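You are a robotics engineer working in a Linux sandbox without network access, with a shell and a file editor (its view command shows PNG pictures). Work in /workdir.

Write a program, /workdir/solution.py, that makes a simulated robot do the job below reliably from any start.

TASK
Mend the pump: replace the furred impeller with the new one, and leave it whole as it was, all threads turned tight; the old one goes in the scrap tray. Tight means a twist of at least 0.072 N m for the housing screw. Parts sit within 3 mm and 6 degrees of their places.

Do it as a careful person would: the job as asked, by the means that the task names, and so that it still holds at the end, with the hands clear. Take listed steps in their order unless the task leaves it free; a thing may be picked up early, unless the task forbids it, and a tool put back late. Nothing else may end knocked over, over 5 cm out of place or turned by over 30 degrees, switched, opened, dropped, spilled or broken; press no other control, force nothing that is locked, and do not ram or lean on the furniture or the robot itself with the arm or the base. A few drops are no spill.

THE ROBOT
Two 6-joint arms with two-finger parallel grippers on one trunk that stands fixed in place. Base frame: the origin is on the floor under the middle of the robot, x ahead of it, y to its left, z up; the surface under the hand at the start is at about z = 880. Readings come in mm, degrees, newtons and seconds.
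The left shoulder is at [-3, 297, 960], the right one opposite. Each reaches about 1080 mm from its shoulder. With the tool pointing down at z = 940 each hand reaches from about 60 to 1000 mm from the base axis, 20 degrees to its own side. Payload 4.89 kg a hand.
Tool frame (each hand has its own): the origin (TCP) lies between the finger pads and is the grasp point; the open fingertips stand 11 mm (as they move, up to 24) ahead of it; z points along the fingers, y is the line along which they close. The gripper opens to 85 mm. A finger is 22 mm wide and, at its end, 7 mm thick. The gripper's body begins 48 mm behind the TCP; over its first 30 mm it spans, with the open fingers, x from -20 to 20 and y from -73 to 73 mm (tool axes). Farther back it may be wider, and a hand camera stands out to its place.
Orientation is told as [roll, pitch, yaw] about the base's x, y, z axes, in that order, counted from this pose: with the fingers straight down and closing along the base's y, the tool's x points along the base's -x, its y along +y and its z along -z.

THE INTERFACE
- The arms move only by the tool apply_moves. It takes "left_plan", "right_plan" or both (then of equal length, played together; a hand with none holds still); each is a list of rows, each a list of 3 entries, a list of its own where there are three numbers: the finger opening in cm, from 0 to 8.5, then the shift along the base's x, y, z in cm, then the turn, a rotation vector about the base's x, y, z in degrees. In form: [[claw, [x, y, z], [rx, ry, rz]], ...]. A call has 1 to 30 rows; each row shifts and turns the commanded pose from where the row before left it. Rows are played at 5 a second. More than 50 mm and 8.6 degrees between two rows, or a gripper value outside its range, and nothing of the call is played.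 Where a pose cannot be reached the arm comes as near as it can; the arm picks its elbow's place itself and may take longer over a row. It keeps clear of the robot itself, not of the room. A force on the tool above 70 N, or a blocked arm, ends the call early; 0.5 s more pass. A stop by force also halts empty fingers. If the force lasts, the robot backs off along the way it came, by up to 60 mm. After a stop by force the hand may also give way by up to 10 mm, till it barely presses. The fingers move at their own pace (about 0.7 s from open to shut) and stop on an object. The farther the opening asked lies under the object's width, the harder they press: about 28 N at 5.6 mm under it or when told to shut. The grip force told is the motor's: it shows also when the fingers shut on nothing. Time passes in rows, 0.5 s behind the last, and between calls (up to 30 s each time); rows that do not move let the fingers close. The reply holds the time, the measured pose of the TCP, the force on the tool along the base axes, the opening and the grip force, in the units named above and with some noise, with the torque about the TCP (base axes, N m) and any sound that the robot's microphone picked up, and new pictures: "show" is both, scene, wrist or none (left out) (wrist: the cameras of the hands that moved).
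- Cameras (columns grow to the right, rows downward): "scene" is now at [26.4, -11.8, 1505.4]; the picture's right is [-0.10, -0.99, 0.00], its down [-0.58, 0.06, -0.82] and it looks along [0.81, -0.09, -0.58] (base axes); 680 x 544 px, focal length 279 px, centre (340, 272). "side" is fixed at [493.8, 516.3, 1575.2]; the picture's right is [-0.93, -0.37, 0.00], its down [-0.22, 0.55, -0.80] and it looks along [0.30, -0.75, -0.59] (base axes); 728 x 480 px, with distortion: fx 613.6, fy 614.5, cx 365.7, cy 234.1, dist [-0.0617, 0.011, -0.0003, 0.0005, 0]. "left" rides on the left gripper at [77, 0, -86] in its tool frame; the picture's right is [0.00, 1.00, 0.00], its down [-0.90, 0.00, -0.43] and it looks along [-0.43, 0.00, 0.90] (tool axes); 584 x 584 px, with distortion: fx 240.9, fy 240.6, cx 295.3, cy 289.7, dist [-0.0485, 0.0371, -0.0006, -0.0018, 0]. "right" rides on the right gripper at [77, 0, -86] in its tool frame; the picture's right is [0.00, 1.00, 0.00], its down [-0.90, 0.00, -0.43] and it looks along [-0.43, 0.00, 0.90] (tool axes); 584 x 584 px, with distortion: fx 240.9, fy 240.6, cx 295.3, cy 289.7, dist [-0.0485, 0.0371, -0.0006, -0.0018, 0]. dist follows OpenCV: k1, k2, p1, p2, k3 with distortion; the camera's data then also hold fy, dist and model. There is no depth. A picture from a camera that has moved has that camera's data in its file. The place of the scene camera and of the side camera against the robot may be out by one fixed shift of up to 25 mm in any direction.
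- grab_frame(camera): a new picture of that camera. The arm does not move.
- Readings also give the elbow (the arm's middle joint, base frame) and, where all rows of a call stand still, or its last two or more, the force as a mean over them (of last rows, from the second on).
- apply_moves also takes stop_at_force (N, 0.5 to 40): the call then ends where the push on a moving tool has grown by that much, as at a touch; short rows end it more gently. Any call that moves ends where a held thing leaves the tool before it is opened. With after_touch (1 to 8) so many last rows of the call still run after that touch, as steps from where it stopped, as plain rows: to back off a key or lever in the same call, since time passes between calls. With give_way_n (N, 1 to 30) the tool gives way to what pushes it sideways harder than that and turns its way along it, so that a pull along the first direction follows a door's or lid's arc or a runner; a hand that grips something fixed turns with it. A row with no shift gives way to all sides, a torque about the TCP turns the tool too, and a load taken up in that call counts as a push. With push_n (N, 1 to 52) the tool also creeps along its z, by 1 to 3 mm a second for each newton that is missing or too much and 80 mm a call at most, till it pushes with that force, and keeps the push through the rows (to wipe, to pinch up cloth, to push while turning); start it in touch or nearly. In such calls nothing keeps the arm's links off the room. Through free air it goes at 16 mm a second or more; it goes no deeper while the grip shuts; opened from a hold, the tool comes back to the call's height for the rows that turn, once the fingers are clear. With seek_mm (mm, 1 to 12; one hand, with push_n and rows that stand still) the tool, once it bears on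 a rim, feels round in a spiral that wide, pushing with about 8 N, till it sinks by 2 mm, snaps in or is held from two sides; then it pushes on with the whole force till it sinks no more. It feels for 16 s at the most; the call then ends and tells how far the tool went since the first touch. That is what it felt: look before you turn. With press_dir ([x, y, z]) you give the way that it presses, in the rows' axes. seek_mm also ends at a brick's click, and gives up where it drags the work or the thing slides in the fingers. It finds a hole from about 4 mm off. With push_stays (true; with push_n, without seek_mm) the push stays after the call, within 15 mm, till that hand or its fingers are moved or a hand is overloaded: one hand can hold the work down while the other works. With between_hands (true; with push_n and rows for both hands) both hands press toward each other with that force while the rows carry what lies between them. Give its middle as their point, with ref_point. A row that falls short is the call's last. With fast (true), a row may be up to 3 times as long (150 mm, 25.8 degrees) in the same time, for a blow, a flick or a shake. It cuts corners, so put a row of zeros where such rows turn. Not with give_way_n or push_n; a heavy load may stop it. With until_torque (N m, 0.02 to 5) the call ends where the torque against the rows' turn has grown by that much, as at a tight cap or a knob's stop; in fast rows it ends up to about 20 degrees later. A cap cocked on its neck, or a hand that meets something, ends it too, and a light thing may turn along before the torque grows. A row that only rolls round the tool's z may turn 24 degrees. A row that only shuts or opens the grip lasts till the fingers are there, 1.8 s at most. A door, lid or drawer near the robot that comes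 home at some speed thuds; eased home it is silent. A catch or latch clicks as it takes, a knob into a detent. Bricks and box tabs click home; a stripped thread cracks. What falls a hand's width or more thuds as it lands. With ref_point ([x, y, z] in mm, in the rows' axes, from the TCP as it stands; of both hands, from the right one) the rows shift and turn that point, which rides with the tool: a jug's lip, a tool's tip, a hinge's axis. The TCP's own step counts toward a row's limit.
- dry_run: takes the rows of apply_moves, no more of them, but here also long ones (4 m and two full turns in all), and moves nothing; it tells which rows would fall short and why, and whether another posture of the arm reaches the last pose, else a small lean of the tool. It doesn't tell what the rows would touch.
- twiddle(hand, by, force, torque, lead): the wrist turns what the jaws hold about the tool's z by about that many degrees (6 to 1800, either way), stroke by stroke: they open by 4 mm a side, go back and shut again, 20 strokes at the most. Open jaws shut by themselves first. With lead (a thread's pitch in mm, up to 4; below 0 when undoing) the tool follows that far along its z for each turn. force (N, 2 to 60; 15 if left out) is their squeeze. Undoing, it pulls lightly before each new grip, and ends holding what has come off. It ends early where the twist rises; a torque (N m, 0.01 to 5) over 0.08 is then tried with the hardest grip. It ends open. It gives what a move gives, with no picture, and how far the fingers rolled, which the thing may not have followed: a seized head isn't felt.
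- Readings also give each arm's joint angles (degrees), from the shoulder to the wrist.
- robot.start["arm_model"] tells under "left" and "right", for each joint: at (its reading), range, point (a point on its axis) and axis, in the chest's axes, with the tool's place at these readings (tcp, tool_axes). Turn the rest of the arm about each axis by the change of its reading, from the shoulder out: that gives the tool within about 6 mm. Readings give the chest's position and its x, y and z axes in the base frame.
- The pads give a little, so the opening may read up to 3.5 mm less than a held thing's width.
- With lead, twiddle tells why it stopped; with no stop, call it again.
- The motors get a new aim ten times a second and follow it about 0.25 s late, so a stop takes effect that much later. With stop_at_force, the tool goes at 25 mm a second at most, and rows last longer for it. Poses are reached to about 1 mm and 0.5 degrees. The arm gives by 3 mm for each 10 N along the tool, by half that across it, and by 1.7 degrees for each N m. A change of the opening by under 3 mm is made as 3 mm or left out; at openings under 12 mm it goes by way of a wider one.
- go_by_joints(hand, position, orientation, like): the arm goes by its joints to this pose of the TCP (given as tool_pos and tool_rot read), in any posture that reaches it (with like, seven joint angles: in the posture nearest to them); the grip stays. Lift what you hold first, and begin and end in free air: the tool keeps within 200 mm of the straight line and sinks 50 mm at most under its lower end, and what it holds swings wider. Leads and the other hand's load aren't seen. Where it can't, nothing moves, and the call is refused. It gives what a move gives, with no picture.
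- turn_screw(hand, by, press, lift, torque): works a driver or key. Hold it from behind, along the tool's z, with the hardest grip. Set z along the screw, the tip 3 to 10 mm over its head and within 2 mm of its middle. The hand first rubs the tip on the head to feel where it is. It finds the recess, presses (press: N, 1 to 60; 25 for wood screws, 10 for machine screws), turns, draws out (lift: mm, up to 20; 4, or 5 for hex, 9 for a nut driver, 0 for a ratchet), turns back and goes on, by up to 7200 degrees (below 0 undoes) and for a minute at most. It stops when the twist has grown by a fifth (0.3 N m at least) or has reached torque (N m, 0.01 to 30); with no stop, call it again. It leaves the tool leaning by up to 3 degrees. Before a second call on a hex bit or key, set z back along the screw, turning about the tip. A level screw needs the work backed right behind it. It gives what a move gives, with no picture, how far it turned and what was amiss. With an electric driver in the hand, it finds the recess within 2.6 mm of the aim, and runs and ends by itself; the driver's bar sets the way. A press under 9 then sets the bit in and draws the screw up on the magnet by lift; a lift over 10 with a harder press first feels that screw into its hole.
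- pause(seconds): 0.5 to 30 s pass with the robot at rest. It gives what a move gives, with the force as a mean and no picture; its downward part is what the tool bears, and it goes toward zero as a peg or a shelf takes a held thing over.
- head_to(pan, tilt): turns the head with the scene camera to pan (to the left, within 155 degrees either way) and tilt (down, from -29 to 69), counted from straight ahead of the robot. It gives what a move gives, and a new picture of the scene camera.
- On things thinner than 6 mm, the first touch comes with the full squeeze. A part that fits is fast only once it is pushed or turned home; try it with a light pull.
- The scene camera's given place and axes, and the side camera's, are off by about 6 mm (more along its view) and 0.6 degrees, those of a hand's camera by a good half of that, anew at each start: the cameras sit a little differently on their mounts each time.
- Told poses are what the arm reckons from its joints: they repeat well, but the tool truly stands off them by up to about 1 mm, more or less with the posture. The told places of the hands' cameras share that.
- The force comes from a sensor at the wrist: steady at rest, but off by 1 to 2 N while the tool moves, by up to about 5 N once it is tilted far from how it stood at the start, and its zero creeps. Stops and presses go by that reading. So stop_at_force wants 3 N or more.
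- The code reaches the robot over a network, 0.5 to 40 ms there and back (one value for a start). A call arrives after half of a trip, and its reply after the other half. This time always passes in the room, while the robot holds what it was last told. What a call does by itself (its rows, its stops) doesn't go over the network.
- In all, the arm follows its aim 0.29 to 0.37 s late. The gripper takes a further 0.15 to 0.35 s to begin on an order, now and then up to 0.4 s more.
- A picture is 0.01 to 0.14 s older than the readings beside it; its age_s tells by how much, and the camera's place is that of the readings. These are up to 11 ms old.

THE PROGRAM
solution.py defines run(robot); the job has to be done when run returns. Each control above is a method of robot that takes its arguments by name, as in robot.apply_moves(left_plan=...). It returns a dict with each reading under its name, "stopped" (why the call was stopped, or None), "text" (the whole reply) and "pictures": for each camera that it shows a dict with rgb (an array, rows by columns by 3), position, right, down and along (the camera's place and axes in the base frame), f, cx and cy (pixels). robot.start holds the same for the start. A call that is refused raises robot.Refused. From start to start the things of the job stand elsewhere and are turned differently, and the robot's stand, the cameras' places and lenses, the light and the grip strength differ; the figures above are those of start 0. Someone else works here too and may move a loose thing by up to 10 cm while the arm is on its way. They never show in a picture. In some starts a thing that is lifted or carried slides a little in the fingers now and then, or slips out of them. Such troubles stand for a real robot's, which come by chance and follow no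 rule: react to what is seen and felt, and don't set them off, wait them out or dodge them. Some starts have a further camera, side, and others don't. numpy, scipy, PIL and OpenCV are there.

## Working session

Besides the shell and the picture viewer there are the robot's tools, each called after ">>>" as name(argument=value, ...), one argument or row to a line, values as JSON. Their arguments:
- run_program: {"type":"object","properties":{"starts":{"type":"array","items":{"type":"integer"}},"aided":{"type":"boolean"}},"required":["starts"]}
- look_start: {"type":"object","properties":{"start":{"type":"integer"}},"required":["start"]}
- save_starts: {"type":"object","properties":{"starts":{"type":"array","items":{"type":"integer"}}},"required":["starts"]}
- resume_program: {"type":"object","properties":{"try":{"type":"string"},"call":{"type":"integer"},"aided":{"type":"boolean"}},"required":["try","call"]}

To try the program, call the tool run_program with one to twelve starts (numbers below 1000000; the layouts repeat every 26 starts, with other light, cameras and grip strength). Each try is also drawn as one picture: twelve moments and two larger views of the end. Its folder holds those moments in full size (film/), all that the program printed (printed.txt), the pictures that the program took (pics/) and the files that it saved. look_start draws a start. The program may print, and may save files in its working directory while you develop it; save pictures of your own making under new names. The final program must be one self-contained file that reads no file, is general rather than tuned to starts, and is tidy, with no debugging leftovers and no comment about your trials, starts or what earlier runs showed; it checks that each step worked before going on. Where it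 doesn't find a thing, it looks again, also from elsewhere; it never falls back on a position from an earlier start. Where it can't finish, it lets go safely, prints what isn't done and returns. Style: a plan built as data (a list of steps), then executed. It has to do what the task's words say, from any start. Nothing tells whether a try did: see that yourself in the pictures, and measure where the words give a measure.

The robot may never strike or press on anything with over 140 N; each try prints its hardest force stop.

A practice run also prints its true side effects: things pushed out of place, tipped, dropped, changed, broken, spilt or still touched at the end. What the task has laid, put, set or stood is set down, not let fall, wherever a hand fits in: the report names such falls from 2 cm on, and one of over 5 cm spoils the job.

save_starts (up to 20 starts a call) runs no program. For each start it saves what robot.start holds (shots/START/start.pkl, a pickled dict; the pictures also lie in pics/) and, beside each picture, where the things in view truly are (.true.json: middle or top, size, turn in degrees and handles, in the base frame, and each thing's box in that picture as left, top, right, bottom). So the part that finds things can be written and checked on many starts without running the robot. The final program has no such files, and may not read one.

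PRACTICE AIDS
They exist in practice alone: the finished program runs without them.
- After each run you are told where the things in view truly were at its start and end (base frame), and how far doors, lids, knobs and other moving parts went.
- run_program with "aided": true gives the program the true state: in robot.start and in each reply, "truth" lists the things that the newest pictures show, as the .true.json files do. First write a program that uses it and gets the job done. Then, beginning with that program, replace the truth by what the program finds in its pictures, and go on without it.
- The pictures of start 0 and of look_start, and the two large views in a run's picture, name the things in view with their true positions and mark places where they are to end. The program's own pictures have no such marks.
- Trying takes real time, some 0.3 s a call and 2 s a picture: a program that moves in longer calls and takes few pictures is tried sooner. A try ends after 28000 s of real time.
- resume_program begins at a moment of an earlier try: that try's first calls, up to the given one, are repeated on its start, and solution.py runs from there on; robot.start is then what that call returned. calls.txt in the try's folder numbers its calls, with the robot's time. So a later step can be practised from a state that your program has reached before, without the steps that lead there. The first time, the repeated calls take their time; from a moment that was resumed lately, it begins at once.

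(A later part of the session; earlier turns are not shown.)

```bash
cd /workdir; cat src/50_bench.py src/70_job.py src/80_run.py
```

```text
# ---------------------------------------------------------------------------
# The bench: where things are, and ways between them
# ---------------------------------------------------------------------------

HEADROOM = 14.0
MARGINS = (8.0, 4.0, 0.0)  # round the hand: the widest that can be had is kept
FENCE = 150.0  # the hands keep before this line behind the pump, unless a thing has fallen there
# Looks for a thing: how far round its last place to search, from how far, at what yaw, and how far aside.
SEARCHES = ((110, 230, 45, 0), (110, 230, -45, 0), (260, 400, 0, 0), (110, 230, 0, 0), (260, 400, 50, 0),
            (260, 400, -50, 0), (260, 400, 0, 250), (260, 400, 0, -250))


def fits_in(tool, width, claw, obstacles, margin):
    """Whether a hand at that pose keeps clear of the obstacles as it shuts from claw to width."""
    points = tool.inverse()(obstacles)
    near_camera = np.linalg.norm(points - CAMERA.p, axis=-1) < 26 + margin
    return not (in_gripper(points, claw, margin) | in_gripper(points, width, margin) | near_camera).any()


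class Bench:
    """The main hand does the work; the helper passes the screwdriver and holds it meanwhile."""

    def __init__(self, robot):
        self.robot = robot
        self.readings = dict(robot.start)
        self.left, self.right = (Hand(robot, name, self.readings) for name in ("left", "right"))
        self.main, self.helper = self.right, self.left
        self.board = self.pump = None
        self.overview = []  # pictures of the whole board
        self.headroom = HEADROOM
        self.housing = Part("housing", housing_shape, HOUSING, 360, 57,
                            juts=[rectangle(*FLANGE_HALF, 14.0), line((-68, 0, 35), (-39, 0, 35), Z)])
        self.strainer = SmallPart("strainer", strainer_shape, STRAINER, 45, 27)
        self.old = Impeller("furred impeller", ANY, (0.0, 0.495))
        self.new = Impeller("new impeller", LIGHT, (0.485, 0.72))
        self.tray = Tray()
        self.driver = Driver()

    def other(self, hand):
        return self.left if hand is self.right else self.right

    def standing(self):
        things = (self.housing, self.strainer, self.old, self.new, self.tray, self.driver)
        return [thing for thing in things if thing.pose and thing not in (self.left.load, self.right.load)]

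    def obstacles(self, but):
        """Points on the motor, on the things that stand about, and on the fence."""
        motor = [rectangle(*FLANGE_HALF, z, gap=6.0)[:, :3] for z in (0, -15, -30, -45)] + [np.array(PINS)]
        behind = max(FENCE, self.board.inverse()(but.hull())[:, 0].max() + 40)
        fence = [line((behind + z / 4, -300, z), (behind + z / 4, 300, z), X, gap=15.0)[:, :3] for z in range(0, 200, 20)]
        points = [self.pump(np.vstack(motor)), self.board(np.vstack(fence))]
        points += [thing.hull() for thing in self.standing()
                   if thing is not but and (but is self.driver or norm((thing.pose.p - self.pump.p)[:2]) > 10)]
        return np.vstack(points)

    def clear_height(self, hand):
        """The height of the TCP at which the hand and the part in it pass over everything."""
        tops = [thing.hull()[:, 2].max() for thing in self.standing()]
        top = max(tops + [self.board.p[2] + PLATE_TOP + SHAFT_TOP])
        return top + self.headroom + FINGERTIPS + (hand.load.tips + 2 if isinstance(hand.load, Part) else 0)

    def way_over(self, hand, goal):
        """Poses that lead the hand up, across and down to a goal."""
        height = self.clear_height(hand)
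        return [hand.arm.drawn_in(pose.shifted(Z * (height - pose.p[2])))
                for pose in (hand.aim, goal) if pose.p[2] < height - 1] + [goal]

    def park(self, hand):
        place = Pose((610, 370 * hand.side, 1170), DOWN)
        if norm(hand.aim.p - place.p) > 3:
            hand.move(*self.way_over(hand, place) if self.board else [place], pace=CARRY if hand.load else SWIFT)

    def look_at(self, hand, target, distance, yaw):
        """A picture from above; yaw counts from the direction in which the arm reaches out."""
        lean = 30 if target[2] > self.pump.p[2] + INLET_TOP else 0
        pose = sighting(target, distance, leaning(hand.arm.bearing(target) + yaw, lean))
        pose.p[2] = max(pose.p[2], self.clear_height(hand))
        return hand.look(*self.way_over(hand, hand.arm.drawn_in(pose)), claw=None if hand.load else OPEN)

    def find_board(self):
        """Find the board roughly with the head's camera, and choose the main hand."""
        self.park(self.left)
        self.park(self.right)
        for pan, tilt in ((0, 40), (30, 40), (-30, 40), (0, 55), (0, 28)):
            view = View(self.robot.head_to(pan=pan, tilt=tilt)["pictures"]["scene"])
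            ahead = view.pose.R[:, 2]
            middle = view.pose.p + ahead * (TABLE_TOP + BOARD_THICK - view.pose.p[2]) / ahead[2]
            guess = scan(view, board_shape, Pose(middle), yaws(4, 44), 400, 10.0)[0]
            board, share = fit_pose([view], board_shape, guess, vec(20, 20, 20, 1, 1, 5))
            log('board', board.p, board.yaw, share)  #D
            if share > 0.6:
                self.board = upright((*board.p[:2], middle[2]), board.yaw)
                self.housing.pose = self.pump = self.board.shifted(Z * PLATE_TOP)
                self.main, self.helper = (self.right, self.left) if board.p[1] < 5 else (self.left, self.right)
                return
        raise Trouble("the pump's board is not in sight")

    def calibrate(self, hand):
        """Find how the hand's camera sits, from its own fingers, the board and the housing."""
        self.park(self.other(hand))
        hand.mount = np.zeros(6)
        views = [self.look_at(hand, self.board(Z * 60), 340, 0)]
        guess = scan(views[0], board_shape, self.board, yaws(1.5, 7), 80, 4.0)[0]
        views += [self.look_at(hand, guess(Z * 60), 260, yaw * hand.side) for yaw in (-60, 60)]
        terms = []
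        for view in views:
            def board_seen(x, view=view):
                return view.told.nudged(x[:6]).inverse() @ guess.nudged(x[6:12])
            terms += [(view, board_shape, board_seen),
                      (view, housing_shape, lambda x, seen=board_seen: seen(x) @ Pose(Z * PLATE_TOP).nudged(x[12:])),
                      (view, fingers_shape, lambda x: CAMERA.nudged(x[:6]).inverse())]
        x, shares = fit(terms, [4, 4, 4, 0.4, 0.4, 0.4, 10, 10, 10, 0.1, 0.1, 5, 2, 2, 0, 0, 0, 2],
                        (16, 12, 9, 7, 5, 4, 3, 2, 1.5, 1.5))
        log('calib', hand.name, guess.p - self.board.p, x, np.array(shares))  #D
        board = guess.nudged(x[6:12])
        self.board = upright(board.p, board.yaw)
        if np.reshape(shares, (3, 3)).mean(axis=0).min() < SEEN:
            raise Trouble(f"the {hand.name} camera does not see the pump on its board")
        hand.mount = x[:6]
        self.housing.pose = self.pump = self.board @ Pose(Z * PLATE_TOP).nudged(x[12:])
        self.overview = views
        for view in views:
            view.pose = view.told.nudged(hand.mount)

    def note_places(self):
        """Find the loose things in the pictures of the whole board; a closer look follows before each is used."""
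        self.strainer.pose = self.old.pose = self.pump
        for thing, side in ((self.new, -1), (self.driver, -1), (self.tray, 1)):
            place = self.board(vec(-10, 150 * side, 0))
            pose, share = max((thing.detect(view, place, 130) for view in self.overview), key=lambda found: found[1])
            thing.pose = pose if share >= SEEN else Pose(place, thing.lying)
            log('noted', thing.name, pose.p - self.board.p, pose.yaw, share)  #D

    def locate(self, thing, hand):
        """Find a thing, first where it was and then farther afield; gives a picture with it near the middle."""
        for span, distance, yaw, aside in SEARCHES:
            for _ in range(2):
                place, target = thing.pose.p, thing.pose(thing.middle)
                if span > 200:
                    place = target = self.board(vec(-50, target[1] - self.board.p[1] + aside, -BOARD_THICK / 2))
                view = self.look_at(hand, target, distance, yaw * -hand.side)
                pose, share = thing.fit([view], thing.pose, thing.spread)
                if share < 0.65:
                    pose, share = thing.detect(view, place, span)
                if share < SEEN and isinstance(thing, Part):
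                    pose, share = thing.detect(view, self.pump.p, 50)
                if share < SEEN:
                    break
                thing.pose = pose
                if distance < 300 and norm(pose(thing.middle) - target) < 30:
                    return view
                span, distance = SEARCHES[0][:2]
        raise Trouble(f"the {thing.name} is not to be found")

    def confirm(self, thing, views):
        """Fix a thing's pose from pictures taken from different sides."""
        spread = np.where(thing.spread > 0, 6.0, 0)
        pose, share = thing.fit(views, thing.pose, spread)
        if share < 0.8 * SEEN:
            pose, _ = fit_pose(views, thing.boldest, thing.pose, 3 * spread, (24, 18, 14, 10, 8, 6, 4, 3))
            pose, share = thing.fit(views, pose, spread)
        if share < 0.8 * SEEN:
            raise Trouble(f"the {thing.name} is no longer where it was seen")
        floors = self.board.p[2] + vec(-BOARD_THICK, 0, PLATE_TOP)
        floor = floors[np.argmin(np.abs(floors - pose.p[2]))]
        if pose.tilt < 3 and abs(floor - pose.p[2]) < 2:
            pose, _ = thing.fit(views, upright((*pose.p[:2], floor), pose.yaw), LEVEL)
        thing.pose = pose

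    def free_place(self, part):
        """A bare spot for a part on the table before the board."""
        hand, front = self.main, BOARD_MIDDLE[0] - BOARD_HALF[0]
        half = np.array(FLANGE_HALF if part is self.housing else (part.radius + 8,) * 2) + 5
        wanted = vec(front - half[0] - 10, 0 if part is self.housing else 130, -BOARD_THICK)
        grid = np.stack(np.broadcast_arrays(np.arange(front - 200, front, 2.0)[:, None],
                                            np.arange(-270, 270, 2.0)[None, :], -BOARD_THICK), -1)
        target = self.board(wanted)
        for yaw in (0, 30, -30):
            view = self.look_at(hand, target, 380, self.board.yaw - hand.arm.bearing(target) + yaw)
            pixels = view.pixels(self.board(grid))
            picture = np.log(np.maximum(view.colours(pixels), 0) + 20)
            rough = cv2.morphologyEx(picture, cv2.MORPH_GRADIENT, np.ones((3, 3))).max(axis=2) > 0.16
            off = picture - np.median(picture[-40:].reshape(-1, 3), axis=0)
            bare = ~rough & (np.abs(off.mean(axis=2)) < 0.6) & (np.ptp(off, axis=2) < 0.2) & view.inside(pixels)
            room = cv2.erode(bare.astype(np.uint8), np.ones(np.ceil(half).astype(int)), borderValue=0) > 0
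            cv2.imwrite(f'free{_n[0]}.png', np.vstack([view.colours(pixels)[..., ::-1], np.dstack([bare * 255, room * 255, rough * 255])]))  #D
            spots = grid[room]
            if len(spots):
                spot = spots[np.argmin(np.linalg.norm(spots - wanted, axis=1))]
                log('place', part.name, spot)  #D
                return upright(self.board(spot), self.pump.yaw)
        raise Trouble(f"there is no free place for the {part.name}")


# ---------------------------------------------------------------------------
# The parts, and the job as a whole
# ---------------------------------------------------------------------------

ATTEMPTS = 5
OVER_PINS, ON_PINS, SCREWS_IN = 13.6, 9.0, 4.0  # heights of the housing as it goes down on the motor
TWIST = -3.2  # a little more than the housing's play on its pins


class StillScrewed(Trouble):
    """The housing does not come off."""


class Job(Screwing):
    def can_work(self, tool, part, obstacles, margin):
        """Whether the hand fits in at that pose, and the arm reaches it and can lift the part free."""
        return fits_in(tool, part.width, part.claw, obstacles, margin) \
            and self.main.arm.reaches(tool, tool.shifted(Z * (part.depth + 8)))

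    def setting(self, part, held, goal, margins=MARGINS):
        """The goal, turned by the part's fold so that the hand can set it there as it holds it; or None."""
        obstacles, bearing = self.obstacles(part), self.main.arm.bearing(goal.p)
        goals = [goal.nudged(vec(0, 0, 0, 0, 0, angle)) for angle in np.arange(0, 360, part.fold)]
        offsets = [abs(self.main.yaw_of(each @ held.inverse()) - bearing) for each in goals]
        for margin, (offset, each) in product(margins, sorted(zip(offsets, goals), key=lambda pair: pair[0])):
            if offset < 130 and self.can_work(each @ held.inverse(), part, obstacles, margin):
                return each
        return None

    def choose_grip(self, part, goal):
        """The part's pose in the tool's frame for a grip that works both where it stands and at the goal."""
        obstacles, bearing = self.obstacles(part), self.main.arm.bearing(part.pose.p)
        options = sorted(product(range(0, 31, 5), range(-120, 121, 20)), key=lambda both: both[0] + abs(both[1]) / 8)
        for margin, (lean, yaw) in product(MARGINS, options):
            axes = swing(Z, part.pose.R[:, 2]) @ leaning(bearing + yaw, lean)
            tool = backed(Pose(part.pose(Z * (part.tips + 11 * math.sin(math.radians(lean)))), axes), FINGERTIPS)
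            held = tool.inverse() @ part.pose
            if self.can_work(tool, part, obstacles, margin) and self.setting(part, held, goal, [margin]):
                log('grip for', part.name, lean, yaw, margin)  #D
                return held
        raise Trouble(f"the hand cannot get at the {part.name}")

    def take(self, part, goal):
        """Grip a part and lift it free."""
        hand = self.main
        if hand.load is part:
            return
        far = self.locate(part, hand)
        held = self.choose_grip(part, goal)
        over = hand.arm.drawn_in((part.pose @ held.inverse()).shifted(part.pose.R[:, 2] * 40))
        self.confirm(part, [far, hand.look(*self.way_over(hand, over), claw=part.claw)])
        tr(self.readings, part.name)  #D
        down = -part.pose.R[:, 2] * (part.height - part.tips + 6)
        hand.settle((part.pose @ held.inverse()).shifted(-down), pace=15)
        goal_height = hand.aim.p[2] + down[2]
        if hand.feel(down, 6) and hand.pose.p[2] > goal_height + 4:
            raise Trouble(f"the fingers met something on their way to the {part.name}")
        hand.grip(part.width)
        hand.take_up(part, part.pose)
        start = hand.aim
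        if part is self.housing and part.pose.p[2] < self.pump.p[2] - 20:
            self.trail_screws()
        for force in (4.5, 6.0):
            if not hand.feel(start.p + Z * (part.depth + 8) - hand.aim.p, force, 3.0):
                return
        hand.move(start, pace=SLOW)
        hand.release(part.claw)
        raise (StillScrewed if part is self.housing else Trouble)(f"the {part.name} does not come free")

    def twisted(self, tool, angle, rise):
        """A pose of the hand that holds the housing, raised, and turned about the point between the pins' holes."""
        return tool.turned(turn(Z * angle), tool(self.main.held(X * PINS[0][0]))).shifted(Z * rise)

    def trail_screws(self):
        """Twist the housing as it rises from the table, so that its loose screws trail to one side of their holes."""
        start = self.main.aim
        self.main.move(*(self.twisted(start, angle, rise) for angle, rise in ((0, 2), (-5, 2), (-6, 8))), pace=3)

    def lower_on_pins(self, seat):
        """Feel the housing over its two pins, and slide it down twisted against them:
        that brings the trailed screws right over their threads."""
        hand = self.main
        if hand.feel(Z * (seat.p[2] + OVER_PINS - hand.aim.p[2]), 4, 2.5):
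            raise Trouble("the housing does not go over the strainer")
        for k in range(14):
            middle = seat.shifted(turn(Z * 137.5 * k) @ X * 0.55 * math.sqrt(k))
            hand.settle(middle.shifted(Z * OVER_PINS), pace=SLOW)
            zero = hand.twist  #D
            if not hand.feel(Z * (ON_PINS - OVER_PINS), 3.5, 1.5):
                break
            hand.move(middle.shifted(Z * OVER_PINS), pace=SLOW)
        else:
            raise Trouble("the housing does not go over its pins")
        hand.move(self.twisted(middle, TWIST, ON_PINS), pace=3, rest=1)
        log('      pins', k, hand.pose.p - self.twisted(middle, TWIST, 0).p, rotvec(hand.pose.R @ seat.R.T)[2], hand.twist - zero, hand.force)  #D
        hand.move(self.twisted(middle, TWIST, SCREWS_IN), middle.shifted(Z * SCREWS_IN), pace=1.7)

    def hover(self, goal):
        """Carry the held part over its goal, and see how it now sits in the fingers; gives the picture."""
        hand, part = self.main, self.main.load
        goal = self.setting(part, hand.held, goal)
        if not goal:
            raise Trouble(f"the {part.name} cannot be set down as it is held")
        view = hand.look(*self.way_over(hand, (goal @ hand.held.inverse()).shifted(Z * (part.depth + 8))), pace=20)
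        hand.follow_load(view)
        tr(self.readings, part.name); log('      reckoned', (hand.pose @ hand.held).p)  #D
        return view

    def put(self, goal, seat=False):
        """Lower the hovering part till it stands, and let go. On a seat it is felt in if need be."""
        hand, part = self.main, self.main.load
        goal = goal.nudged(vec(0, 0, 0, 0, 0, part.fold * round(((hand.pose @ hand.held).yaw - goal.yaw) / part.fold)))

        def left_to_go():
            return (hand.pose @ hand.held).p[2] - goal.p[2]

        down = goal @ hand.held.inverse()
        hand.settle(down.shifted(Z * (part.depth + 5)), pace=SLOW)
        on_pins = seat and part is self.housing
        if on_pins:
            self.lower_on_pins(down)
        met = hand.feel(-Z * (left_to_go() + 7), 8 if on_pins else 4, 2.5)
        st(hand, 'put'); log('      left', (hand.pose @ hand.held).p - goal.p)  #D
        for _ in range(2):
            if seat and not on_pins and left_to_go() > 2.5:
                hand.play([STILL] * 2, push_n=9, seek_mm=4, press_dir=[0, 0, -1])
                hand.aim = hand.pose
                hand.move(Pose((hand.pose @ hand.held).p, goal.R) @ hand.held.inverse(), pace=SLOW)
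                st(hand, 'seek'); extra(self.readings); log('      left', (hand.pose @ hand.held).p - goal.p)  #D
        if not met or left_to_go() > 8:
            raise Trouble(f"the {part.name} does not go down to its place")
        part.pose = hand.pose @ hand.held
        hand.release(part.claw)
        hand.move(hand.aim.shifted(Z * (part.height - part.tips + 10)), pace=SLOW)

    def set_aside(self, part):
        self.stow_driver()
        place = self.free_place(part)
        self.take(part, place)
        self.hover(place)
        self.put(place)
        self.locate(part, self.main)
        if part.pose.p[2] > self.board.p[2] + 10:
            raise Trouble(f"the {part.name} does not stand on the table")

    def tray_floor(self):
        return self.tray.pose.shifted(Z * TRAY_FLOOR)

    def scrap_old(self):
        self.stow_driver()
        self.locate(self.tray, self.main)
        self.take(self.old, self.tray_floor())
        pose, share = self.tray.fit([self.hover(self.tray_floor())], self.tray.pose, LEVEL)
        if share < 0.7 * SEEN or norm(pose.p - self.tray.pose.p) > 8:
            raise Trouble("the scrap tray is no longer where it was seen")
        self.put(self.tray_floor())
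        self.check_scrap()

    def check_scrap(self):
        view = self.locate(self.old, self.main)
        self.tray.pose, share = self.tray.fit([view], self.tray.pose, LEVEL)
        if share < 0.7 * SEEN:
            self.locate(self.tray, self.main)
        x, y, z = np.abs(self.tray.pose.inverse()(self.old.pose.p))
        if x > TRAY_HALF[0] - 20 or y > TRAY_HALF[1] - 20 or z > 12:
            raise Trouble("the furred impeller does not lie in the scrap tray")

    def inspect(self, plate):
        """Two pictures of the pump. Where the motor's face shows, its pose is taken from them."""
        hand = self.main
        views = [self.look_at(hand, self.pump(Z * 20), 160, yaw) for yaw in (-55, 55)]
        if plate:
            pump, share = fit_pose(views, plate, self.pump, vec(3, 3, 0, 0, 0, 2))
            log('plate', pump.p, pump.yaw, share); tr(self.readings, 'motor')  #D
            if share < 0.7 * SEEN:
                raise Trouble("the motor's face is not to be made out")
            self.pump = pump
        return views

    def mount(self, part):
        """Set a part on the motor and check that it sits."""
        self.stow_driver()
        if part is self.new and self.main.load is not part and norm(part.pose.p - self.pump.p) > 40:
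            self.inspect(bare_plate_shape)
        self.take(part, self.pump)
        self.hover(self.pump)
        self.put(self.pump, seat=True)
        views = self.inspect(None if part is self.housing else plate_shape)
        pose, share = part.fit(views, part.pose, vec(3, 3, 3, 3, 3, 3))
        off = self.pump.inverse() @ pose
        log('SEAT', part.name, off.p, off.yaw, off.tilt, share); tr(self.readings, part.name)  #D
        if share < 0.8 * SEEN or norm(off.p[:2]) > 2.5 or off.p[2] > 1.8 or off.tilt > 3 or abs(wrap(off.yaw, part.fold)) > 5:
            raise Trouble(f"the {part.name} does not sit right")
        part.pose = pose
        if part is self.housing:
            self.pump = upright((*pose.p[:2], self.pump.p[2]), pose.yaw)

    def clear_hands(self):
        self.park(self.left)
        self.park(self.right)

    def recover(self):
        """Bring both hands into free air, with what they safely hold."""
        self.grip_in_doubt = True
        for hand in (self.left, self.right):
            hand.aim = hand.pose
            if isinstance(hand.load, Part):
                rise = min(hand.load.depth + 8, self.clear_height(hand) - hand.aim.p[2])
                hand.move(hand.arm.drawn_in(hand.aim.shifted(Z * max(rise, 0))), pace=5)
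            elif not hand.load and hand.claw < OPEN:
                if hand.opening > 3:
                    hand.release(min(OPEN, max(hand.claw, hand.opening + 20)))
                hand.move(hand.arm.drawn_in(backed(hand.aim, 75)), pace=SLOW)
                hand.release(OPEN)

    def set_down(self):
        """Stand the held part on the table, to be gripped anew or to be left there."""
        if isinstance(self.main.load, Part):
            hand, part = self.main, self.main.load
            place = self.free_place(part)
            place = self.setting(part, hand.held, place) or place
            hand.move(*self.way_over(hand, (place @ hand.held.inverse()).shifted(Z * (part.depth + 8))), pace=20)
            self.put(place)

    def plan(self):
        return [
            ("find the pump", self.find_board),
            ("calibrate the helper's camera", lambda: self.calibrate(self.helper)),
            ("calibrate the main hand's camera", lambda: self.calibrate(self.main)),
            ("note the places", self.note_places),
            ("undo the first screw", lambda: self.undo(self.helper.side)),
            ("undo the second screw", lambda: self.undo(self.main.side)),
            ("take off the housing", lambda: self.set_aside(self.housing)),
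            ("take off the strainer", lambda: self.set_aside(self.strainer)),
            ("put the furred impeller in the scrap tray", self.scrap_old),
            ("fit the new impeller", lambda: self.mount(self.new)),
            ("fit the strainer", lambda: self.mount(self.strainer)),
            ("fit the housing", lambda: self.mount(self.housing)),
            ("tighten the first screw", lambda: self.tighten(self.helper.side)),
            ("tighten the second screw", lambda: self.tighten(self.main.side)),
            ("put the screwdriver back", self.return_driver),
            ("clear the hands", self.clear_hands),
        ]


def attempt(robot, action):
    """Run an action; gives what went wrong, or None."""
    try:
        action()
    except (Trouble, robot.Refused) as trouble:
        return trouble
    return None


def execute(robot, job, index=0):
    plan = job.plan()
    names = [name for name, _ in plan]
    failures = dict.fromkeys(names, 0)
    while index < len(plan):
        name, action = plan[index]
        log('STEP', name, 't', job.readings['t']); dump(job, f'step{index}')  #D
        trouble = attempt(robot, action)
        if not trouble:
            index, job.headroom = index + 1, HEADROOM
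            continue
        print(f"Trying to {name}: {trouble}.")
        log('TROUBLE', trouble, 't', job.readings['t']); tr(robot.grab_frame(camera='scene'), '')  #D
        failures[name] += 1
        job.headroom += 60 * isinstance(trouble, Bumped)
        attempt(robot, job.recover)
        if failures[name] >= ATTEMPTS:
            for step in [job.set_down] + [job.return_driver] * bool(job.holder) + [job.clear_hands]:
                attempt(robot, step)
            print("Not done: " + "; ".join(names[index:]) + ".")
            return
        if failures[name] >= 2:
            attempt(robot, job.set_down)
        if isinstance(trouble, StillScrewed):
            index = names.index("undo the first screw")
    print("Done: the pump has its new impeller and both screws are tight.")


def run(robot):
    execute(robot, Job(robot))
```

```bash
cd /workdir; cat src/60_screws.py
```

```text
# ---------------------------------------------------------------------------
# The screwdriver and the screws
# ---------------------------------------------------------------------------

# Where along the driver it is gripped. From behind, the handle's end rests on the gripper's palm.
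ON_COLLAR, ON_GRIP, FROM_BEHIND = 86.0, 42.0, 49.3
WIDTHS = {ON_COLLAR: 27.0, ON_GRIP: 31.5, FROM_BEHIND: 31.0}
ROUND_HANDLE = 46.0  # the opening that passes round the handle
LEFT_ROLL = -60.0  # of the left hand's grip against the right one's, when the driver passes between them
OVER_SCREW, FREE_SCREW, TIGHT_SCREW = 21.0, 12.0, 6.8  # heights of the tip over the motor's face
ROUND_BOWL = ((0, 72, 0), (50, 62, 8), (74, 20, 12))  # the tip's way from one side to the back: x, y, lean
STROKE, PRESS, LIFT = 280.0, 3.3, 6.3
THREAD_STROKES, MOST_STROKES = 9, 24  # a stroke takes a screw three quarters round
TIGHT = 0.14  # N m


def driver_grip(driver, along, like, depth=6.0):
    """The tool's pose on the driver, near the axes like: from behind, or across it with the camera toward the tip."""
    if along == FROM_BEHIND:
        return Pose(driver(Z * along), swing(like[:, 2], driver.R[:, 2]) @ like)
    return backed(Pose(driver(Z * along), swing(like[:, 0], driver.R[:, 2]) @ like), depth)


def across(direction, like):
    """Tool axes with x along the direction, and z as near to like as that leaves it."""
    y = unit(np.cross(like, direction))
    return np.array([direction, y, np.cross(direction, y)]).T


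class Screwing(Bench):
    def __init__(self, robot):
        super().__init__(robot)
        self.along = None  # where the driver is gripped now
        self.grip_in_doubt = False
        self.driver_home = None
        self.screw = self.recess = None  # the screw in work, and the height of the recess in its head
        self.strokes_to_go = dict.fromkeys((1, -1), THREAD_STROKES)  # till the screw on each side is out

    @property
    def holder(self):
        return next((hand for hand in (self.left, self.right) if hand.load is self.driver), None)

    def nearer_hand(self, point):
        return self.right if point[1] < 60 else self.left

    def grip_for_pick(self, hand):
        """Where along it and at what pose the hand can grip the loose driver; None if it cannot."""
        driver, along = self.driver.pose, ON_GRIP if hand is self.main else ON_COLLAR
        obstacles, axis = self.obstacles(self.driver), driver.R[:, 2]
        best = across(axis, -Z if axis[2] > -0.7 else turn(Z * hand.arm.bearing(driver.p)) @ X)
        for margin, roll in product(MARGINS, sorted(range(-60, 61, 15), key=abs)):
            tool = driver_grip(driver, along, turn(axis * roll) @ best, 12.5)
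            if tool.R[2, 2] < 0.15 and fits_in(tool, WIDTHS[along], ROUND_HANDLE, obstacles, margin) \
                    and hand.arm.reaches(tool, tool.shifted(Z * 20), backed(tool, 30)):
                return along, tool
        return None

    def pick_driver(self):
        hand = self.nearer_hand(self.driver.pose(self.driver.middle))
        self.park(self.other(hand))
        far = self.locate(self.driver, hand)
        if not self.grip_for_pick(hand):
            self.park(hand)
            hand = self.other(hand)
        if not self.grip_for_pick(hand):
            raise Trouble("no hand can get at the screwdriver")
        along, tool = self.grip_for_pick(hand)
        near = hand.look(*self.way_over(hand, hand.arm.drawn_in(backed(tool, 80))), claw=ROUND_HANDLE)
        self.confirm(self.driver, [far, near])
        tr(self.readings, 'screwdriver')  #D
        self.driver_home = self.driver_home or self.driver.pose
        tool = driver_grip(self.driver.pose, along, tool.R, 12.5)
        hand.settle(backed(tool, 40))
        if hand.feel(tool.p - hand.aim.p, 8) and norm(hand.pose.p - tool.p) > 6:
            raise Trouble("the fingers met something on their way to the screwdriver")
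        hand.grip(WIDTHS[along])
        hand.take_up(self.driver, self.driver.pose)
        self.along = along
        hand.move(hand.aim.shifted(Z * 20), pace=SLOW)
        rise = self.pump.p[2] + INLET_TOP + 40 - min(hand.aim(hand.held(end))[2] for end in (0 * TIP, TIP))
        hand.move(hand.arm.drawn_in(hand.aim.shifted(Z * rise)), pace=CARRY)

    def carry_driver(self, goal):
        """Take the held driver to a pose of the hand, over the pump if that is in the way."""
        hand = self.holder
        poses, over = (hand.aim, goal), []
        sides = [(pose.p - self.pump.p)[1] for pose in poses]
        if max(sides) > -55 and min(sides) < 55:
            for pose in poses:
                rise = self.pump.p[2] + INLET_TOP + 40 - min(pose(hand.held(end))[2] for end in (0 * TIP, TIP))
                over += [hand.arm.drawn_in(pose.shifted(Z * rise))] if rise > 2 else []
        hand.move(*over, goal, pace=CARRY)

    def measure_driver(self):
        """See how the driver sits in the hand: held across, with both hands' cameras."""
        hand = self.holder
        if self.along == FROM_BEHIND:
            return hand.follow_load(hand.look())
        views = [hand.look(), self.other(hand).look()]
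        best, most = None, 0.6 * SEEN
        for slip in sorted(product(range(-16, 17, 8), [0], range(-25, 26, 5)), key=norm):
            pose, share = fit_pose(views, driver_shape, hand.pose @ slid(hand.held, *slip), vec(4, 4, 4, 3, 3, 0),
                                   self.driver.reaches)
            if share > most + 0.05:
                best, most = pose, share
            if most > SEEN - norm(slip) / 150:
                break
        if not best:
            raise Trouble("the screwdriver is not to be made out in the hand")
        before = hand.held  #D
        hand.held = hand.pose.inverse() @ best
        log('held', hand.name, hand.held.p, hand.held(TIP), 'moved', hand.held(TIP) - before(TIP), most)  #D

    def show_driver(self, along):
        """Hold the driver out to the other hand, low over the board; gives that hand's pose to grip it there."""
        giver, taker, side = self.holder, self.other(self.holder), self.helper.side
        if FROM_BEHIND in (along, self.along):
            axes = {self.helper: pointing(unit(vec(0, -side, -1)), -90 * side),
                    self.main: pointing(unit(vec(0, side, -1)), 0)}
            place = self.pump.p + vec(-20, 135 * side, 78)
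        else:
            axes = {hand: turn(X * -60 * hand.side) @ DOWN for hand in (giver, taker)}
            place = self.pump.p + vec(-20, 135 * side, 130)
        if self.along == FROM_BEHIND:
            self.round_bowl(side)
        giving = Pose(place - axes[giver] @ giver.held(Z * ON_COLLAR), axes[giver])
        if angle_between(giver.aim.R[:, 2], giving.R[:, 2]) > 10 or norm(giver.aim.p - giving.p) > 30:
            self.park(taker)
        self.carry_driver(giving)
        waiting = backed(driver_grip(giving @ giver.held, along, axes[taker]), 105 if along == FROM_BEHIND else 75)
        if along == FROM_BEHIND:
            waiting = waiting.turned(turn(waiting.R[:, 1] * -30), place)
        taker.move(backed(waiting, 75), waiting, claw=54, rest=1)
        self.measure_driver()
        return driver_grip(giver.pose @ giver.held, along, axes[taker])

    def hand_over(self, along, roll=0.0):
        """The other hand takes the driver. A hand behind it rolls, so that it grips the handle's two flats
        and so that the driver comes back to the board the same way up."""
        giver, taker = self.holder, self.other(self.holder)
        goal = self.show_driver(along)
        driver = giver.pose @ giver.held
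        closing = heading(driver.R.T @ goal.R[:, 1])
        if along == FROM_BEHIND:
            goal = backed(goal.turned(turn(driver.R[:, 2] * wrap(90 - closing, 180)), driver.p), 5)
        elif self.along == FROM_BEHIND:
            giver.move(giver.aim.turned(turn(driver.R[:, 2] * wrap(closing - roll, 180)), driver.p), rest=1)
        log('closing', closing)  #D
        taker.settle(backed(goal, 60))
        if taker.feel(goal.p - taker.aim.p, 8, SLOW):
            raise Trouble("the hand met something on its way to the screwdriver")
        if along == FROM_BEHIND and not taker.feel(goal.R[:, 2] * 11, 3.5, 2.0):
            raise Trouble("the palm has not met the screwdriver")
        taker.grip(WIDTHS[along])
        driver, retreat = giver.pose @ giver.held, 105 if self.along == FROM_BEHIND else 75
        giver.release(54)
        taker.take_up(self.driver, driver)
        log('taken', taker.held.p, taker.held(TIP))  #D
        if along == FROM_BEHIND:
            taker.held.p[2] = -FROM_BEHIND
        self.along, self.grip_in_doubt = along, False
        giver.move(backed(giver.aim, retreat), pace=15)
        giver.move(backed(giver.aim, 70))

    def ready_driver(self):
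        """Get the driver into the main hand, from behind."""
        if not self.holder:
            self.pick_driver()
        if self.holder is self.main and (self.along != FROM_BEHIND or self.grip_in_doubt):
            self.hand_over(ON_COLLAR)
        if self.holder is self.helper:
            self.hand_over(FROM_BEHIND)
        self.park(self.helper)

    def driver_is_home(self):
        return not self.holder and all(norm((self.driver.pose(end) - self.driver_home(end))[:2]) < 25
                                       for end in (0 * TIP, TIP))

    def stow_driver(self):
        """Free the main hand: the driver waits in the left hand, low over the table, or goes back to its place."""
        if self.holder and self.along == FROM_BEHIND:
            self.hand_over(ON_COLLAR)
        if self.holder is self.helper is self.left:
            self.carry_driver(Pose(self.board(vec(-10, 500, 90)), pointing(-Z, -90)))
        else:
            self.return_driver()
            self.park(self.helper)

    def return_driver(self):
        if self.driver_is_home():
            return
        if not self.holder:
            self.pick_driver()
        if self.along == FROM_BEHIND:
            self.hand_over(ON_COLLAR, LEFT_ROLL if self.helper is self.left else 0.0)
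        if self.holder is self.left:
            self.hand_over(ON_GRIP if self.along == ON_COLLAR else ON_COLLAR)
        hand, home = self.right, self.driver_home
        self.park(self.left)
        roll = heading(home.R.T @ -Z) - heading(hand.held.R[2])
        down = home.nudged(vec(0, 0, 0, 0, 0, roll)) @ hand.held.inverse()
        log('roll', roll)  #D
        self.carry_driver(hand.arm.drawn_in(down.shifted(vec(0, -20, 90))))
        hand.move(down.shifted(Z * 20), pace=15)
        if not hand.feel(-Z * 32, 4, 2.5):
            raise Trouble("the screwdriver has not met the board")
        self.driver.pose = home
        hand.release(ROUND_HANDLE)
        hand.move(backed(hand.aim, 45), pace=SLOW)
        self.locate(self.driver, hand)
        if not self.driver_is_home():
            raise Trouble("the screwdriver has not stayed in its place")

    def driver_at(self, point, least_lean=0.0):
        """The main hand's pose that has the tip at a point of the pump's frame, as upright as the arm reaches."""
        hand, tip = self.main, self.pump(point)
        for lean in np.arange(least_lean, least_lean + 14, 0.25):
            axes = pointing(leaning(hand.arm.bearing(tip), lean)[:, 2], 0)
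            pose = Pose(tip - axes @ hand.held(TIP), axes)
            if hand.arm.reaches(pose):
                return pose
        raise Trouble("the screw is out of reach")

    def round_bowl(self, side):
        """Bring the driver to that side of the pump, going round the back, away from the table's edge."""
        if self.tip()[1] * side < 0:
            way = [(x, -y * side, lean) for x, y, lean in ROUND_BOWL]
            way += [(x, y * side, lean) for x, y, lean in ROUND_BOWL[::-1]]
            self.main.move(*(self.driver_at(vec(x, y, OVER_SCREW + 10), lean) for x, y, lean in way), pace=20)

    def tip(self):
        """The driver's tip in the pump's frame."""
        return self.pump.inverse()(self.main.pose(self.main.held(TIP)))

    def at_tip(self, steps, **options):
        return self.main.about(self.main.held(TIP), steps, **options)

    def tip_to(self, height):
        """Rows that take the aim for the tip to that height."""
        rise = self.pump.p[2] + height - self.main.aim(self.main.held(TIP))[2]
        return [(Z * rise / 2, np.zeros(3))] * 2 + [STILL]

    def rolls(self, angle, most=23.5):
        """Rows that roll the driver. Round a tip that is off the tool's axis they must be shorter."""
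        most = min(most, math.degrees(1.8 / max(1.0, norm(self.main.held(TIP)[:2]))))
        count = math.ceil(abs(angle) / max(most, 8.0))
        return [(np.zeros(3), self.main.aim.R[:, 2] * angle / max(1, count))] * count

    def centre_tip(self, rows):
        """Play the rows, see how the driver sits and where the pump has shifted, and centre the tip over the screw."""
        hand = self.main
        self.at_tip(rows + [STILL] * 2, show="wrist")
        view = hand.view()
        hand.follow_load(view)
        pump, share = fit_pose([view], housing_shape, self.pump, vec(1, 1, 0, 0, 0, 0.5))
        log('      pump', pump.p - self.pump.p, pump.yaw, share, 'tip', self.main.held(TIP))  #D
        if share > SEEN:
            self.housing.pose = self.pump = pump
        if abs(hand.held(Z * (FROM_BEHIND + PADS))[0]) > 6.5:
            raise Trouble("the screwdriver has slid too far in the grip")
        for _ in range(3):
            miss = self.pump.R @ (self.screw - self.tip()) * vec(1, 1, 0)
            if norm(miss) < 0.6:
                break
            self.at_tip([(miss, np.zeros(3))] + [STILL] * 2)

    def press_tip(self):
        """Press the tip into the screw, feeling for it first if its height is not known."""
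        if not self.recess:
            if not self.main.feel(-Z * (self.tip()[2] - 3), 3.5, pace=2.0) or self.tip()[2] < FLANGE_THICK + 1:
                raise Trouble("the screwdriver's tip has not met the screw")
            log('contact', self.tip())  #D
            self.recess = self.tip()[2] - 1.2
        self.at_tip(self.tip_to(self.recess - PRESS))

    def straighten(self):
        """Turn a driver that has slid askew back between the pads, by moving the hand while the screw holds the tip."""
        hand = self.main
        self.press_tip()
        off = hand.held(TIP)[0]
        slack = hand.aim.R[:, 0] * math.copysign(2.0, off)
        hand.play([((hand.aim.R[:, 0] * off + slack) / 3, np.zeros(3))] * 3 + [STILL, (-slack, np.zeros(3))])
        st(hand, 'straightened')  #D
        hand.held = slid(hand.held, 0, 0, -math.degrees(off / (hand.held(TIP)[2] - PADS)))

    def wind_back(self, way):
        """Lift the tip, roll back to where a stroke begins, and stand the driver straight over the screw."""
        hand = self.main
        lift = self.tip_to(self.recess + LIFT) if self.recess else self.tip_to(OVER_SCREW)
        self.centre_tip(lift + self.rolls(hand.side * hand.wrist - way * STROKE / 2))
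        for _ in range(3):
            if abs(hand.held(TIP)[0]) < 3.5:
                return
            self.straighten()
            self.centre_tip(self.tip_to(self.recess + LIFT))
        raise Trouble("the screwdriver does not sit straight in the hand")

    def stroke(self, rows, **options):
        """Press the tip into the screw and roll; tells whether a torque has ended the stroke.
        The recess's height is forgotten if the tip is not in it."""
        hand = self.main
        zero = hand.force[2]
        self.press_tip()
        stopped = self.at_tip(rows, **options)
        log('  stroke', self.readings['t'], self.tip() - self.screw, hand.force, hand.twist, hand.opening)  #D
        off = self.tip() - self.screw
        seated = norm(off[:2]) < 3 and off[2] > FLANGE_THICK and (stopped or hand.force[2] - zero > 2.5)
        self.recess = self.tip()[2] if seated else None
        return bool(stopped)

    @contextmanager
    def at_screw(self, side):
        """Bring the driver over the screw on that side, and lift it off afterwards."""
        hand = self.main
        self.ready_driver()
        self.screw, self.recess = SCREWS[0] * side, None
        self.round_bowl(side)
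        beside = vec(0, ROUND_BOWL[0][1] * side, OVER_SCREW + 10)
        try:
            hand.move(self.driver_at(beside), self.driver_at(self.screw + Z * OVER_SCREW), pace=20)
            self.centre_tip([])
            yield
        finally:
            if hand.load:
                clear = [(self.pump.R @ vec(-5, 6 * side, 0), np.zeros(3))] * 2
                self.at_tip(self.tip_to(OVER_SCREW) + clear + self.rolls(hand.yaw_of(hand.aim)) + [STILL])
                hand.aim = hand.pose
                hand.move(self.driver_at(beside), pace=20)
            tr(self.robot.grab_frame(camera='scene'), 'housing screw')  #D

    def undo(self, side):
        """Turn a screw out of its thread; it stays standing in the housing's flange."""
        with self.at_screw(side):
            for _ in range(MOST_STROKES):
                self.wind_back(-1)
                if not self.stroke(self.rolls(-STROKE), until_torque=0.3) and self.recess:
                    self.strokes_to_go[side] -= 1
                    if self.strokes_to_go[side] <= 0 and self.recess > FREE_SCREW - 1.5:
                        return
            raise Trouble("the screw does not come up")

    def is_tight(self, zero):
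        """Turn on in small steps and feel whether the screw resists enough."""
        self.press_tip()
        for _ in range(10):
            self.at_tip(self.rolls(4) + [STILL] * 3)
            log('   twist', self.main.twist - zero, self.tip(), self.main.force, self.main.opening)  #D
            if self.main.twist - zero > TIGHT:
                return True
        return False

    def tighten(self, side):
        with self.at_screw(side):
            for _ in range(MOST_STROKES):
                self.wind_back(1)
                zero = self.main.twist
                far = self.recess and self.recess > TIGHT_SCREW + 1.5
                stopped = self.stroke(self.rolls(STROKE, 23.5 if far else 10), until_torque=0.07)
                if stopped and self.recess and self.is_tight(zero):
                    if self.tip()[2] > TIGHT_SCREW + 2:
                        raise Trouble("the screw jams before it is home")
                    return
            raise Trouble("the screw does not come tight")
```

```bash
cd /workdir; for s in 112 114 115 116 119 121 122; do echo == $s; grep -E "^ *[0-9.]* *L [0-9]" runs/038_start$s/log.txt | grep -E "\(\[|unseen" | cut -c1-260 | head -6;  grep -E "L [0-9]" runs/038_start$s/log.txt | tail -2 | cut -c1-260; done
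```

```text
== 112
L 26 0.0 [0.2 0.6 8.7] [0.2 0.6 8.7] [-0.2 -0.5  6. ] [-0.2 -0.1 -2.5] [-0.2 -0.1 -2.5]  [([795.0, -118.0, 963.0], 0, 142.0), ([795.0, -22.0, 963.0], 0, 166.0)] 
L 27 0.0 [ 0.  -0.3  8.5] [ 0.  -0.3  8.5] [ 0.  -0.6  6. ] [-0.6  0.3 -1.8] [-0.6  0.3 -1.8]  [([795.0, -118.0, 963.0], 0, 143.0), ([795.0, -22.0, 963.0], 0, 166.0)] 
L 38 0.1 [0.  0.3 9.1] [0.  0.4 9.1] [-0.3 -0.7  6. ] [-0.9 -0.7 -1.5] [-0.8 -1.  -1.5]  [([796.0, -118.0, 963.0], 0, 148.0), ([795.0, -22.0, 963.0], 0, 167.0)] 
L 44 0.3 [0.4 0.3 8.9] [0.4 0.3 8.9] [ 0.  -0.5  6.1] [-0.9  0.3 -2.6] [-1.   0.4 -2.6]  [([796.0, -118.0, 963.0], 0, 147.0), ([795.0, -22.0, 963.0], 0, -178.0)] 
L 45 0.3 [ 0.3 -0.2  8.5] [ 0.3 -0.2  8.5] [-0.2 -0.6  5.9] [-0.9  0.  -2.1] [-1.  -0.1 -1.8] [966.0, 966.0] [([796.0, -118.0, 963.0], 0, 147.0), ([795.0, -22.0, 963.0], 0, -178.0)] 
L 46 0.3 [0.  0.6 8.4] [0.  0.6 8.5] [-0.2 -0.8  5.9] [-0.1  0.1 -2.2] [-0.2 -0.1 -2.2]  [([796.0, -118.0, 963.0], 0, 147.0), ([795.0, -22.0, 963.0], 0, -178.0)] 
L 51 0.4 [ 0.  -0.4  8.5] [ 0.  -0.4  8.5] [-0.1 -0.5  5.8] [-0.1  0.5 -2.4] [-0.5  0.3 -2.3]  [([796.0, -118.0, 963.0], 0, 73.0), ([795.0, -22.0, 963.0], 0, -179.0)] 
L 52 0.5 [-0.2  0.4  8.5] [-0.2 -0.5  9.1] [-0.3 -0.6  6. ] [ 0.1 -0.2 -2.3] [-0.4  0.2 -1.5]  [([796.0, -120.0, 965.0], 25, 72.0), ([795.0, -22.0, 963.0], 0, -179.0)] 
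== 114
L 66 0.9 [0.1 0.2 9.1] [0.1 0.2 9.1] [0.5 0.4 3.9] [-0.4 -0.4 -2.2] [-0.5 -0.3 -2.1]  [([786.0, -117.0, 893.0], 78, 158.0)] 
L 65 0.8 [0.1 1.1 9. ] [0.2 0.  8.5] [ 0.1 -0.1  4. ] [ 0.1  0.2 -1.9] [-0.4 -0.2 -2.4] [966.0, 966.0]  
L 66 0.9 [0.1 0.2 9.1] [0.1 0.2 9.1] [0.5 0.4 3.9] [-0.4 -0.4 -2.2] [-0.5 -0.3 -2.1]  [([786.0, -117.0, 893.0], 78, 158.0)] 
== 115
L 71 1.0 [-0.7 -0.9  8.9] [ 0.  -0.2  9.4] [0.  0.1 4.1] [ 1.  -0.8 -1.5] [-1.3 -1.9 -1.3]  [([846.0, -167.0, 963.0], 21, 161.0)] 
L 70 1.0 [-0.2  0.   8.2] [-0.1 -1.   8.9] [ 0.2 -0.8  4.4] [-0.2 -1.2 -1.7] [-0.4 -0.5 -1.5] [963.0, 964.0]  
L 71 1.0 [-0.7 -0.9  8.9] [ 0.  -0.2  9.4] [0.  0.1 4.1] [ 1.  -0.8 -1.5] [-1.3 -1.9 -1.3]  [([846.0, -167.0, 963.0], 21, 161.0)] 
== 116
L 57 0.6 [-0.1  0.4  8.7] [-0.3 -0.8  8.5] [-0.5 -1.   6.7] [-0.6  0.2 -0.7] [-0.6  0.8 -0.7]  [([795.0, -72.0, 963.0], 1, 130.0)] 
L 65 0.8 [-0.2  0.   9. ] [-0.1 -0.7  8.6] [-0.3 -1.1  6.9] [-0.5  0.3 -0.7] [-0.7  0.7 -0.5] [964.0, 965.0] [([795.0, -72.0, 963.0], 1, 146.0)] 
L 70 1.0 [-0.2  0.2  8.8] [-0.4 -0.5  8.4] [-0.2 -1.2  7. ] [-0.2  0.6 -1.2] [-0.4  1.  -0.3] [964.0, 965.0] [([795.0, -72.0, 963.0], 1, 145.0)] 
L 81 1.3 [-0.6  0.2  8.6] [ 0.  -0.4  9. ] [-0.2 -0.3  3.4] [ 0.  -0.4 -1.1] [-1.1  0.1 -0.8]  [([795.0, -72.0, 963.0], 20, 41.0)] 
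L 80 1.3 [0.  0.2 9.2] [-0.4 -0.5  8.5] [-0.8 -0.4  3.9] [-0.6  0.3 -0.6] [ 1.2  0.7 -0.7] [964.0, 964.0]  
L 81 1.3 [-0.6  0.2  8.6] [ 0.  -0.4  9. ] [-0.2 -0.3  3.4] [ 0.  -0.4 -1.1] [-1.1  0.1 -0.8]  [([795.0, -72.0, 963.0], 20, 41.0)] 
== 119
L 16 0.0 [ 0.2 -0.3  8.1] [ 0.2 -0.3  8.1] [0.2 0.1 3.1] [ 0.6 -0.5 -0.9] [ 0.6 -0.5 -0.9]  [([802.0, -68.0, 964.0], 1, -174.0)] 
L 78 1.2 [-0.6 -0.2  7.8] [-0.3 -1.3  8.4] [-0.2 -1.6  5.7] [ 0.4 -1.2 -0.8] [ 0.6 -0.3 -0.9]  [([794.0, 28.0, 963.0], 1, 172.0)] 
L 88 1.5 [ 0.  -0.3  8.2] [-0.4 -1.1  7.7] [-0.6 -0.8  3. ] [ 0.6 -0.4 -0.9] [ 2.8  0.3 -0.7]  [([789.0, 64.0, 893.0], 78, -140.0)] 
L 87 1.5 [-0.2 -1.1  8.1] [-0.1 -0.1  8.4] [-0.1  0.   3. ] [ 0.3 -0.1 -0.9] [ 0.4 -2.3 -0.1]   
L 88 1.5 [ 0.  -0.3  8.2] [-0.4 -1.1  7.7] [-0.6 -0.8  3. ] [ 0.6 -0.4 -0.9] [ 2.8  0.3 -0.7]  [([789.0, 64.0, 893.0], 78, -140.0)] 
== 121
L 7 0.0 [ 0.4 -0.1  9. ] [ 0.4 -0.1  9. ] [ 0.4 -0.3  6.2] [ 0.1  0.2 -0.8] [ 0.1  0.2 -0.8]  [([796.0, -168.0, 964.0], 1, 127.0), ([795.0, -72.0, 963.0], 1, 166.0)] 
L 8 0.0 [ 0.5 -0.2  9.1] [ 0.5 -0.2  9.1] [ 0.5 -0.3  6.5] [ 0.7  0.6 -1.3] [ 0.7  0.6 -1.3]  [([796.0, -168.0, 964.0], 1, 127.0), ([795.0, -72.0, 963.0], 1, 166.0)] 
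L 9 0.0 [ 0.7 -0.1  9.1] [ 0.7 -0.1  9.1] [ 0.4 -0.3  6.3] [ 0.1  0.2 -0.2] [ 0.1  0.2 -0.2]  [([796.0, -168.0, 963.0], 1, 127.0), ([795.0, -72.0, 963.0], 1, 166.0)] 
L 10 0.0 [ 0.5 -0.3  8.9] [ 0.5 -0.3  8.9] [ 0.2 -0.4  6.6] [ 0.4  0.9 -2.2] [ 0.4  0.9 -2.2] [966.0, 965.0] [([796.0, -168.0, 963.0], 1, 127.0), ([795.0, -72.0, 963.0], 1, 166.0)] 
L 11 0.0 [ 0.5 -0.2  8.8] [ 0.5 -0.2  8.8] [ 0.3 -0.2  6.5] [ 0.6  0.9 -1.9] [ 0.6  0.9 -1.9]  [([796.0, -168.0, 963.0], 1, 127.0), ([795.0, -72.0, 963.0], 1, 166.0)] 
L 12 0.0 [ 0.3 -0.1  8.6] [ 0.3 -0.1  8.6] [ 0.2 -0.4  6.4] [ 0.8  1.1 -1.9] [ 0.8  1.1 -1.9]  [([796.0, -168.0, 963.0], 1, 127.0), ([795.0, -72.0, 963.0], 1, 166.0)] 
L 69 1.0 [ 0.4 -0.1  7.5] [0.6 0.7 8.3] [0.3 0.6 3.8] [ 1.4  1.8 -2.5] [ 0.6 -0.4 -0.7]   
L 70 1.0 [0.3 0.6 9.1] [ 0.5 -0.1  8.5] [ 0.1 -0.3  3. ] [ 0.   0.8 -0.1] [ 0.6  2.9 -0.5] [966.0, 965.0] [([784.0, -162.0, 967.0], 78, -75.0)] 
== 122
L 48 0.4 [ 0.4 -0.6  8.5] [0.3 0.7 8.3] [-0.1  0.9  6.9] [ 0.3  0.3 -1.6] [ 0.5 -0.4 -1. ]  [([795.0, -18.0, 963.0], 1, 72.0), ([796.0, 78.0, 964.0], 1, 30.0)] 
L 95 1.7 [ 0.5 -0.3  8.4] [0.7 0.6 8.4] [0.2 1.3 3. ] [ 1.1  0.8 -1.2] [ 1.   0.3 -0.6] [964.0, 965.0] [([793.0, -18.0, 966.0], 78, -37.0)] 
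L 94 1.7 [-0.1  1.1  8.6] [ 0.9 -0.2  8.2] [ 0.7 -0.3  3.3] [ 0.9  0.1 -1.3] [-0.5  0.6 -1.6]   
L 95 1.7 [ 0.5 -0.3  8.4] [0.7 0.6 8.4] [0.2 1.3 3. ] [ 1.1  0.8 -1.2] [ 1.   0.3 -0.6] [964.0, 965.0] [([793.0, -18.0, 966.0], 78, -37.0)] 
```

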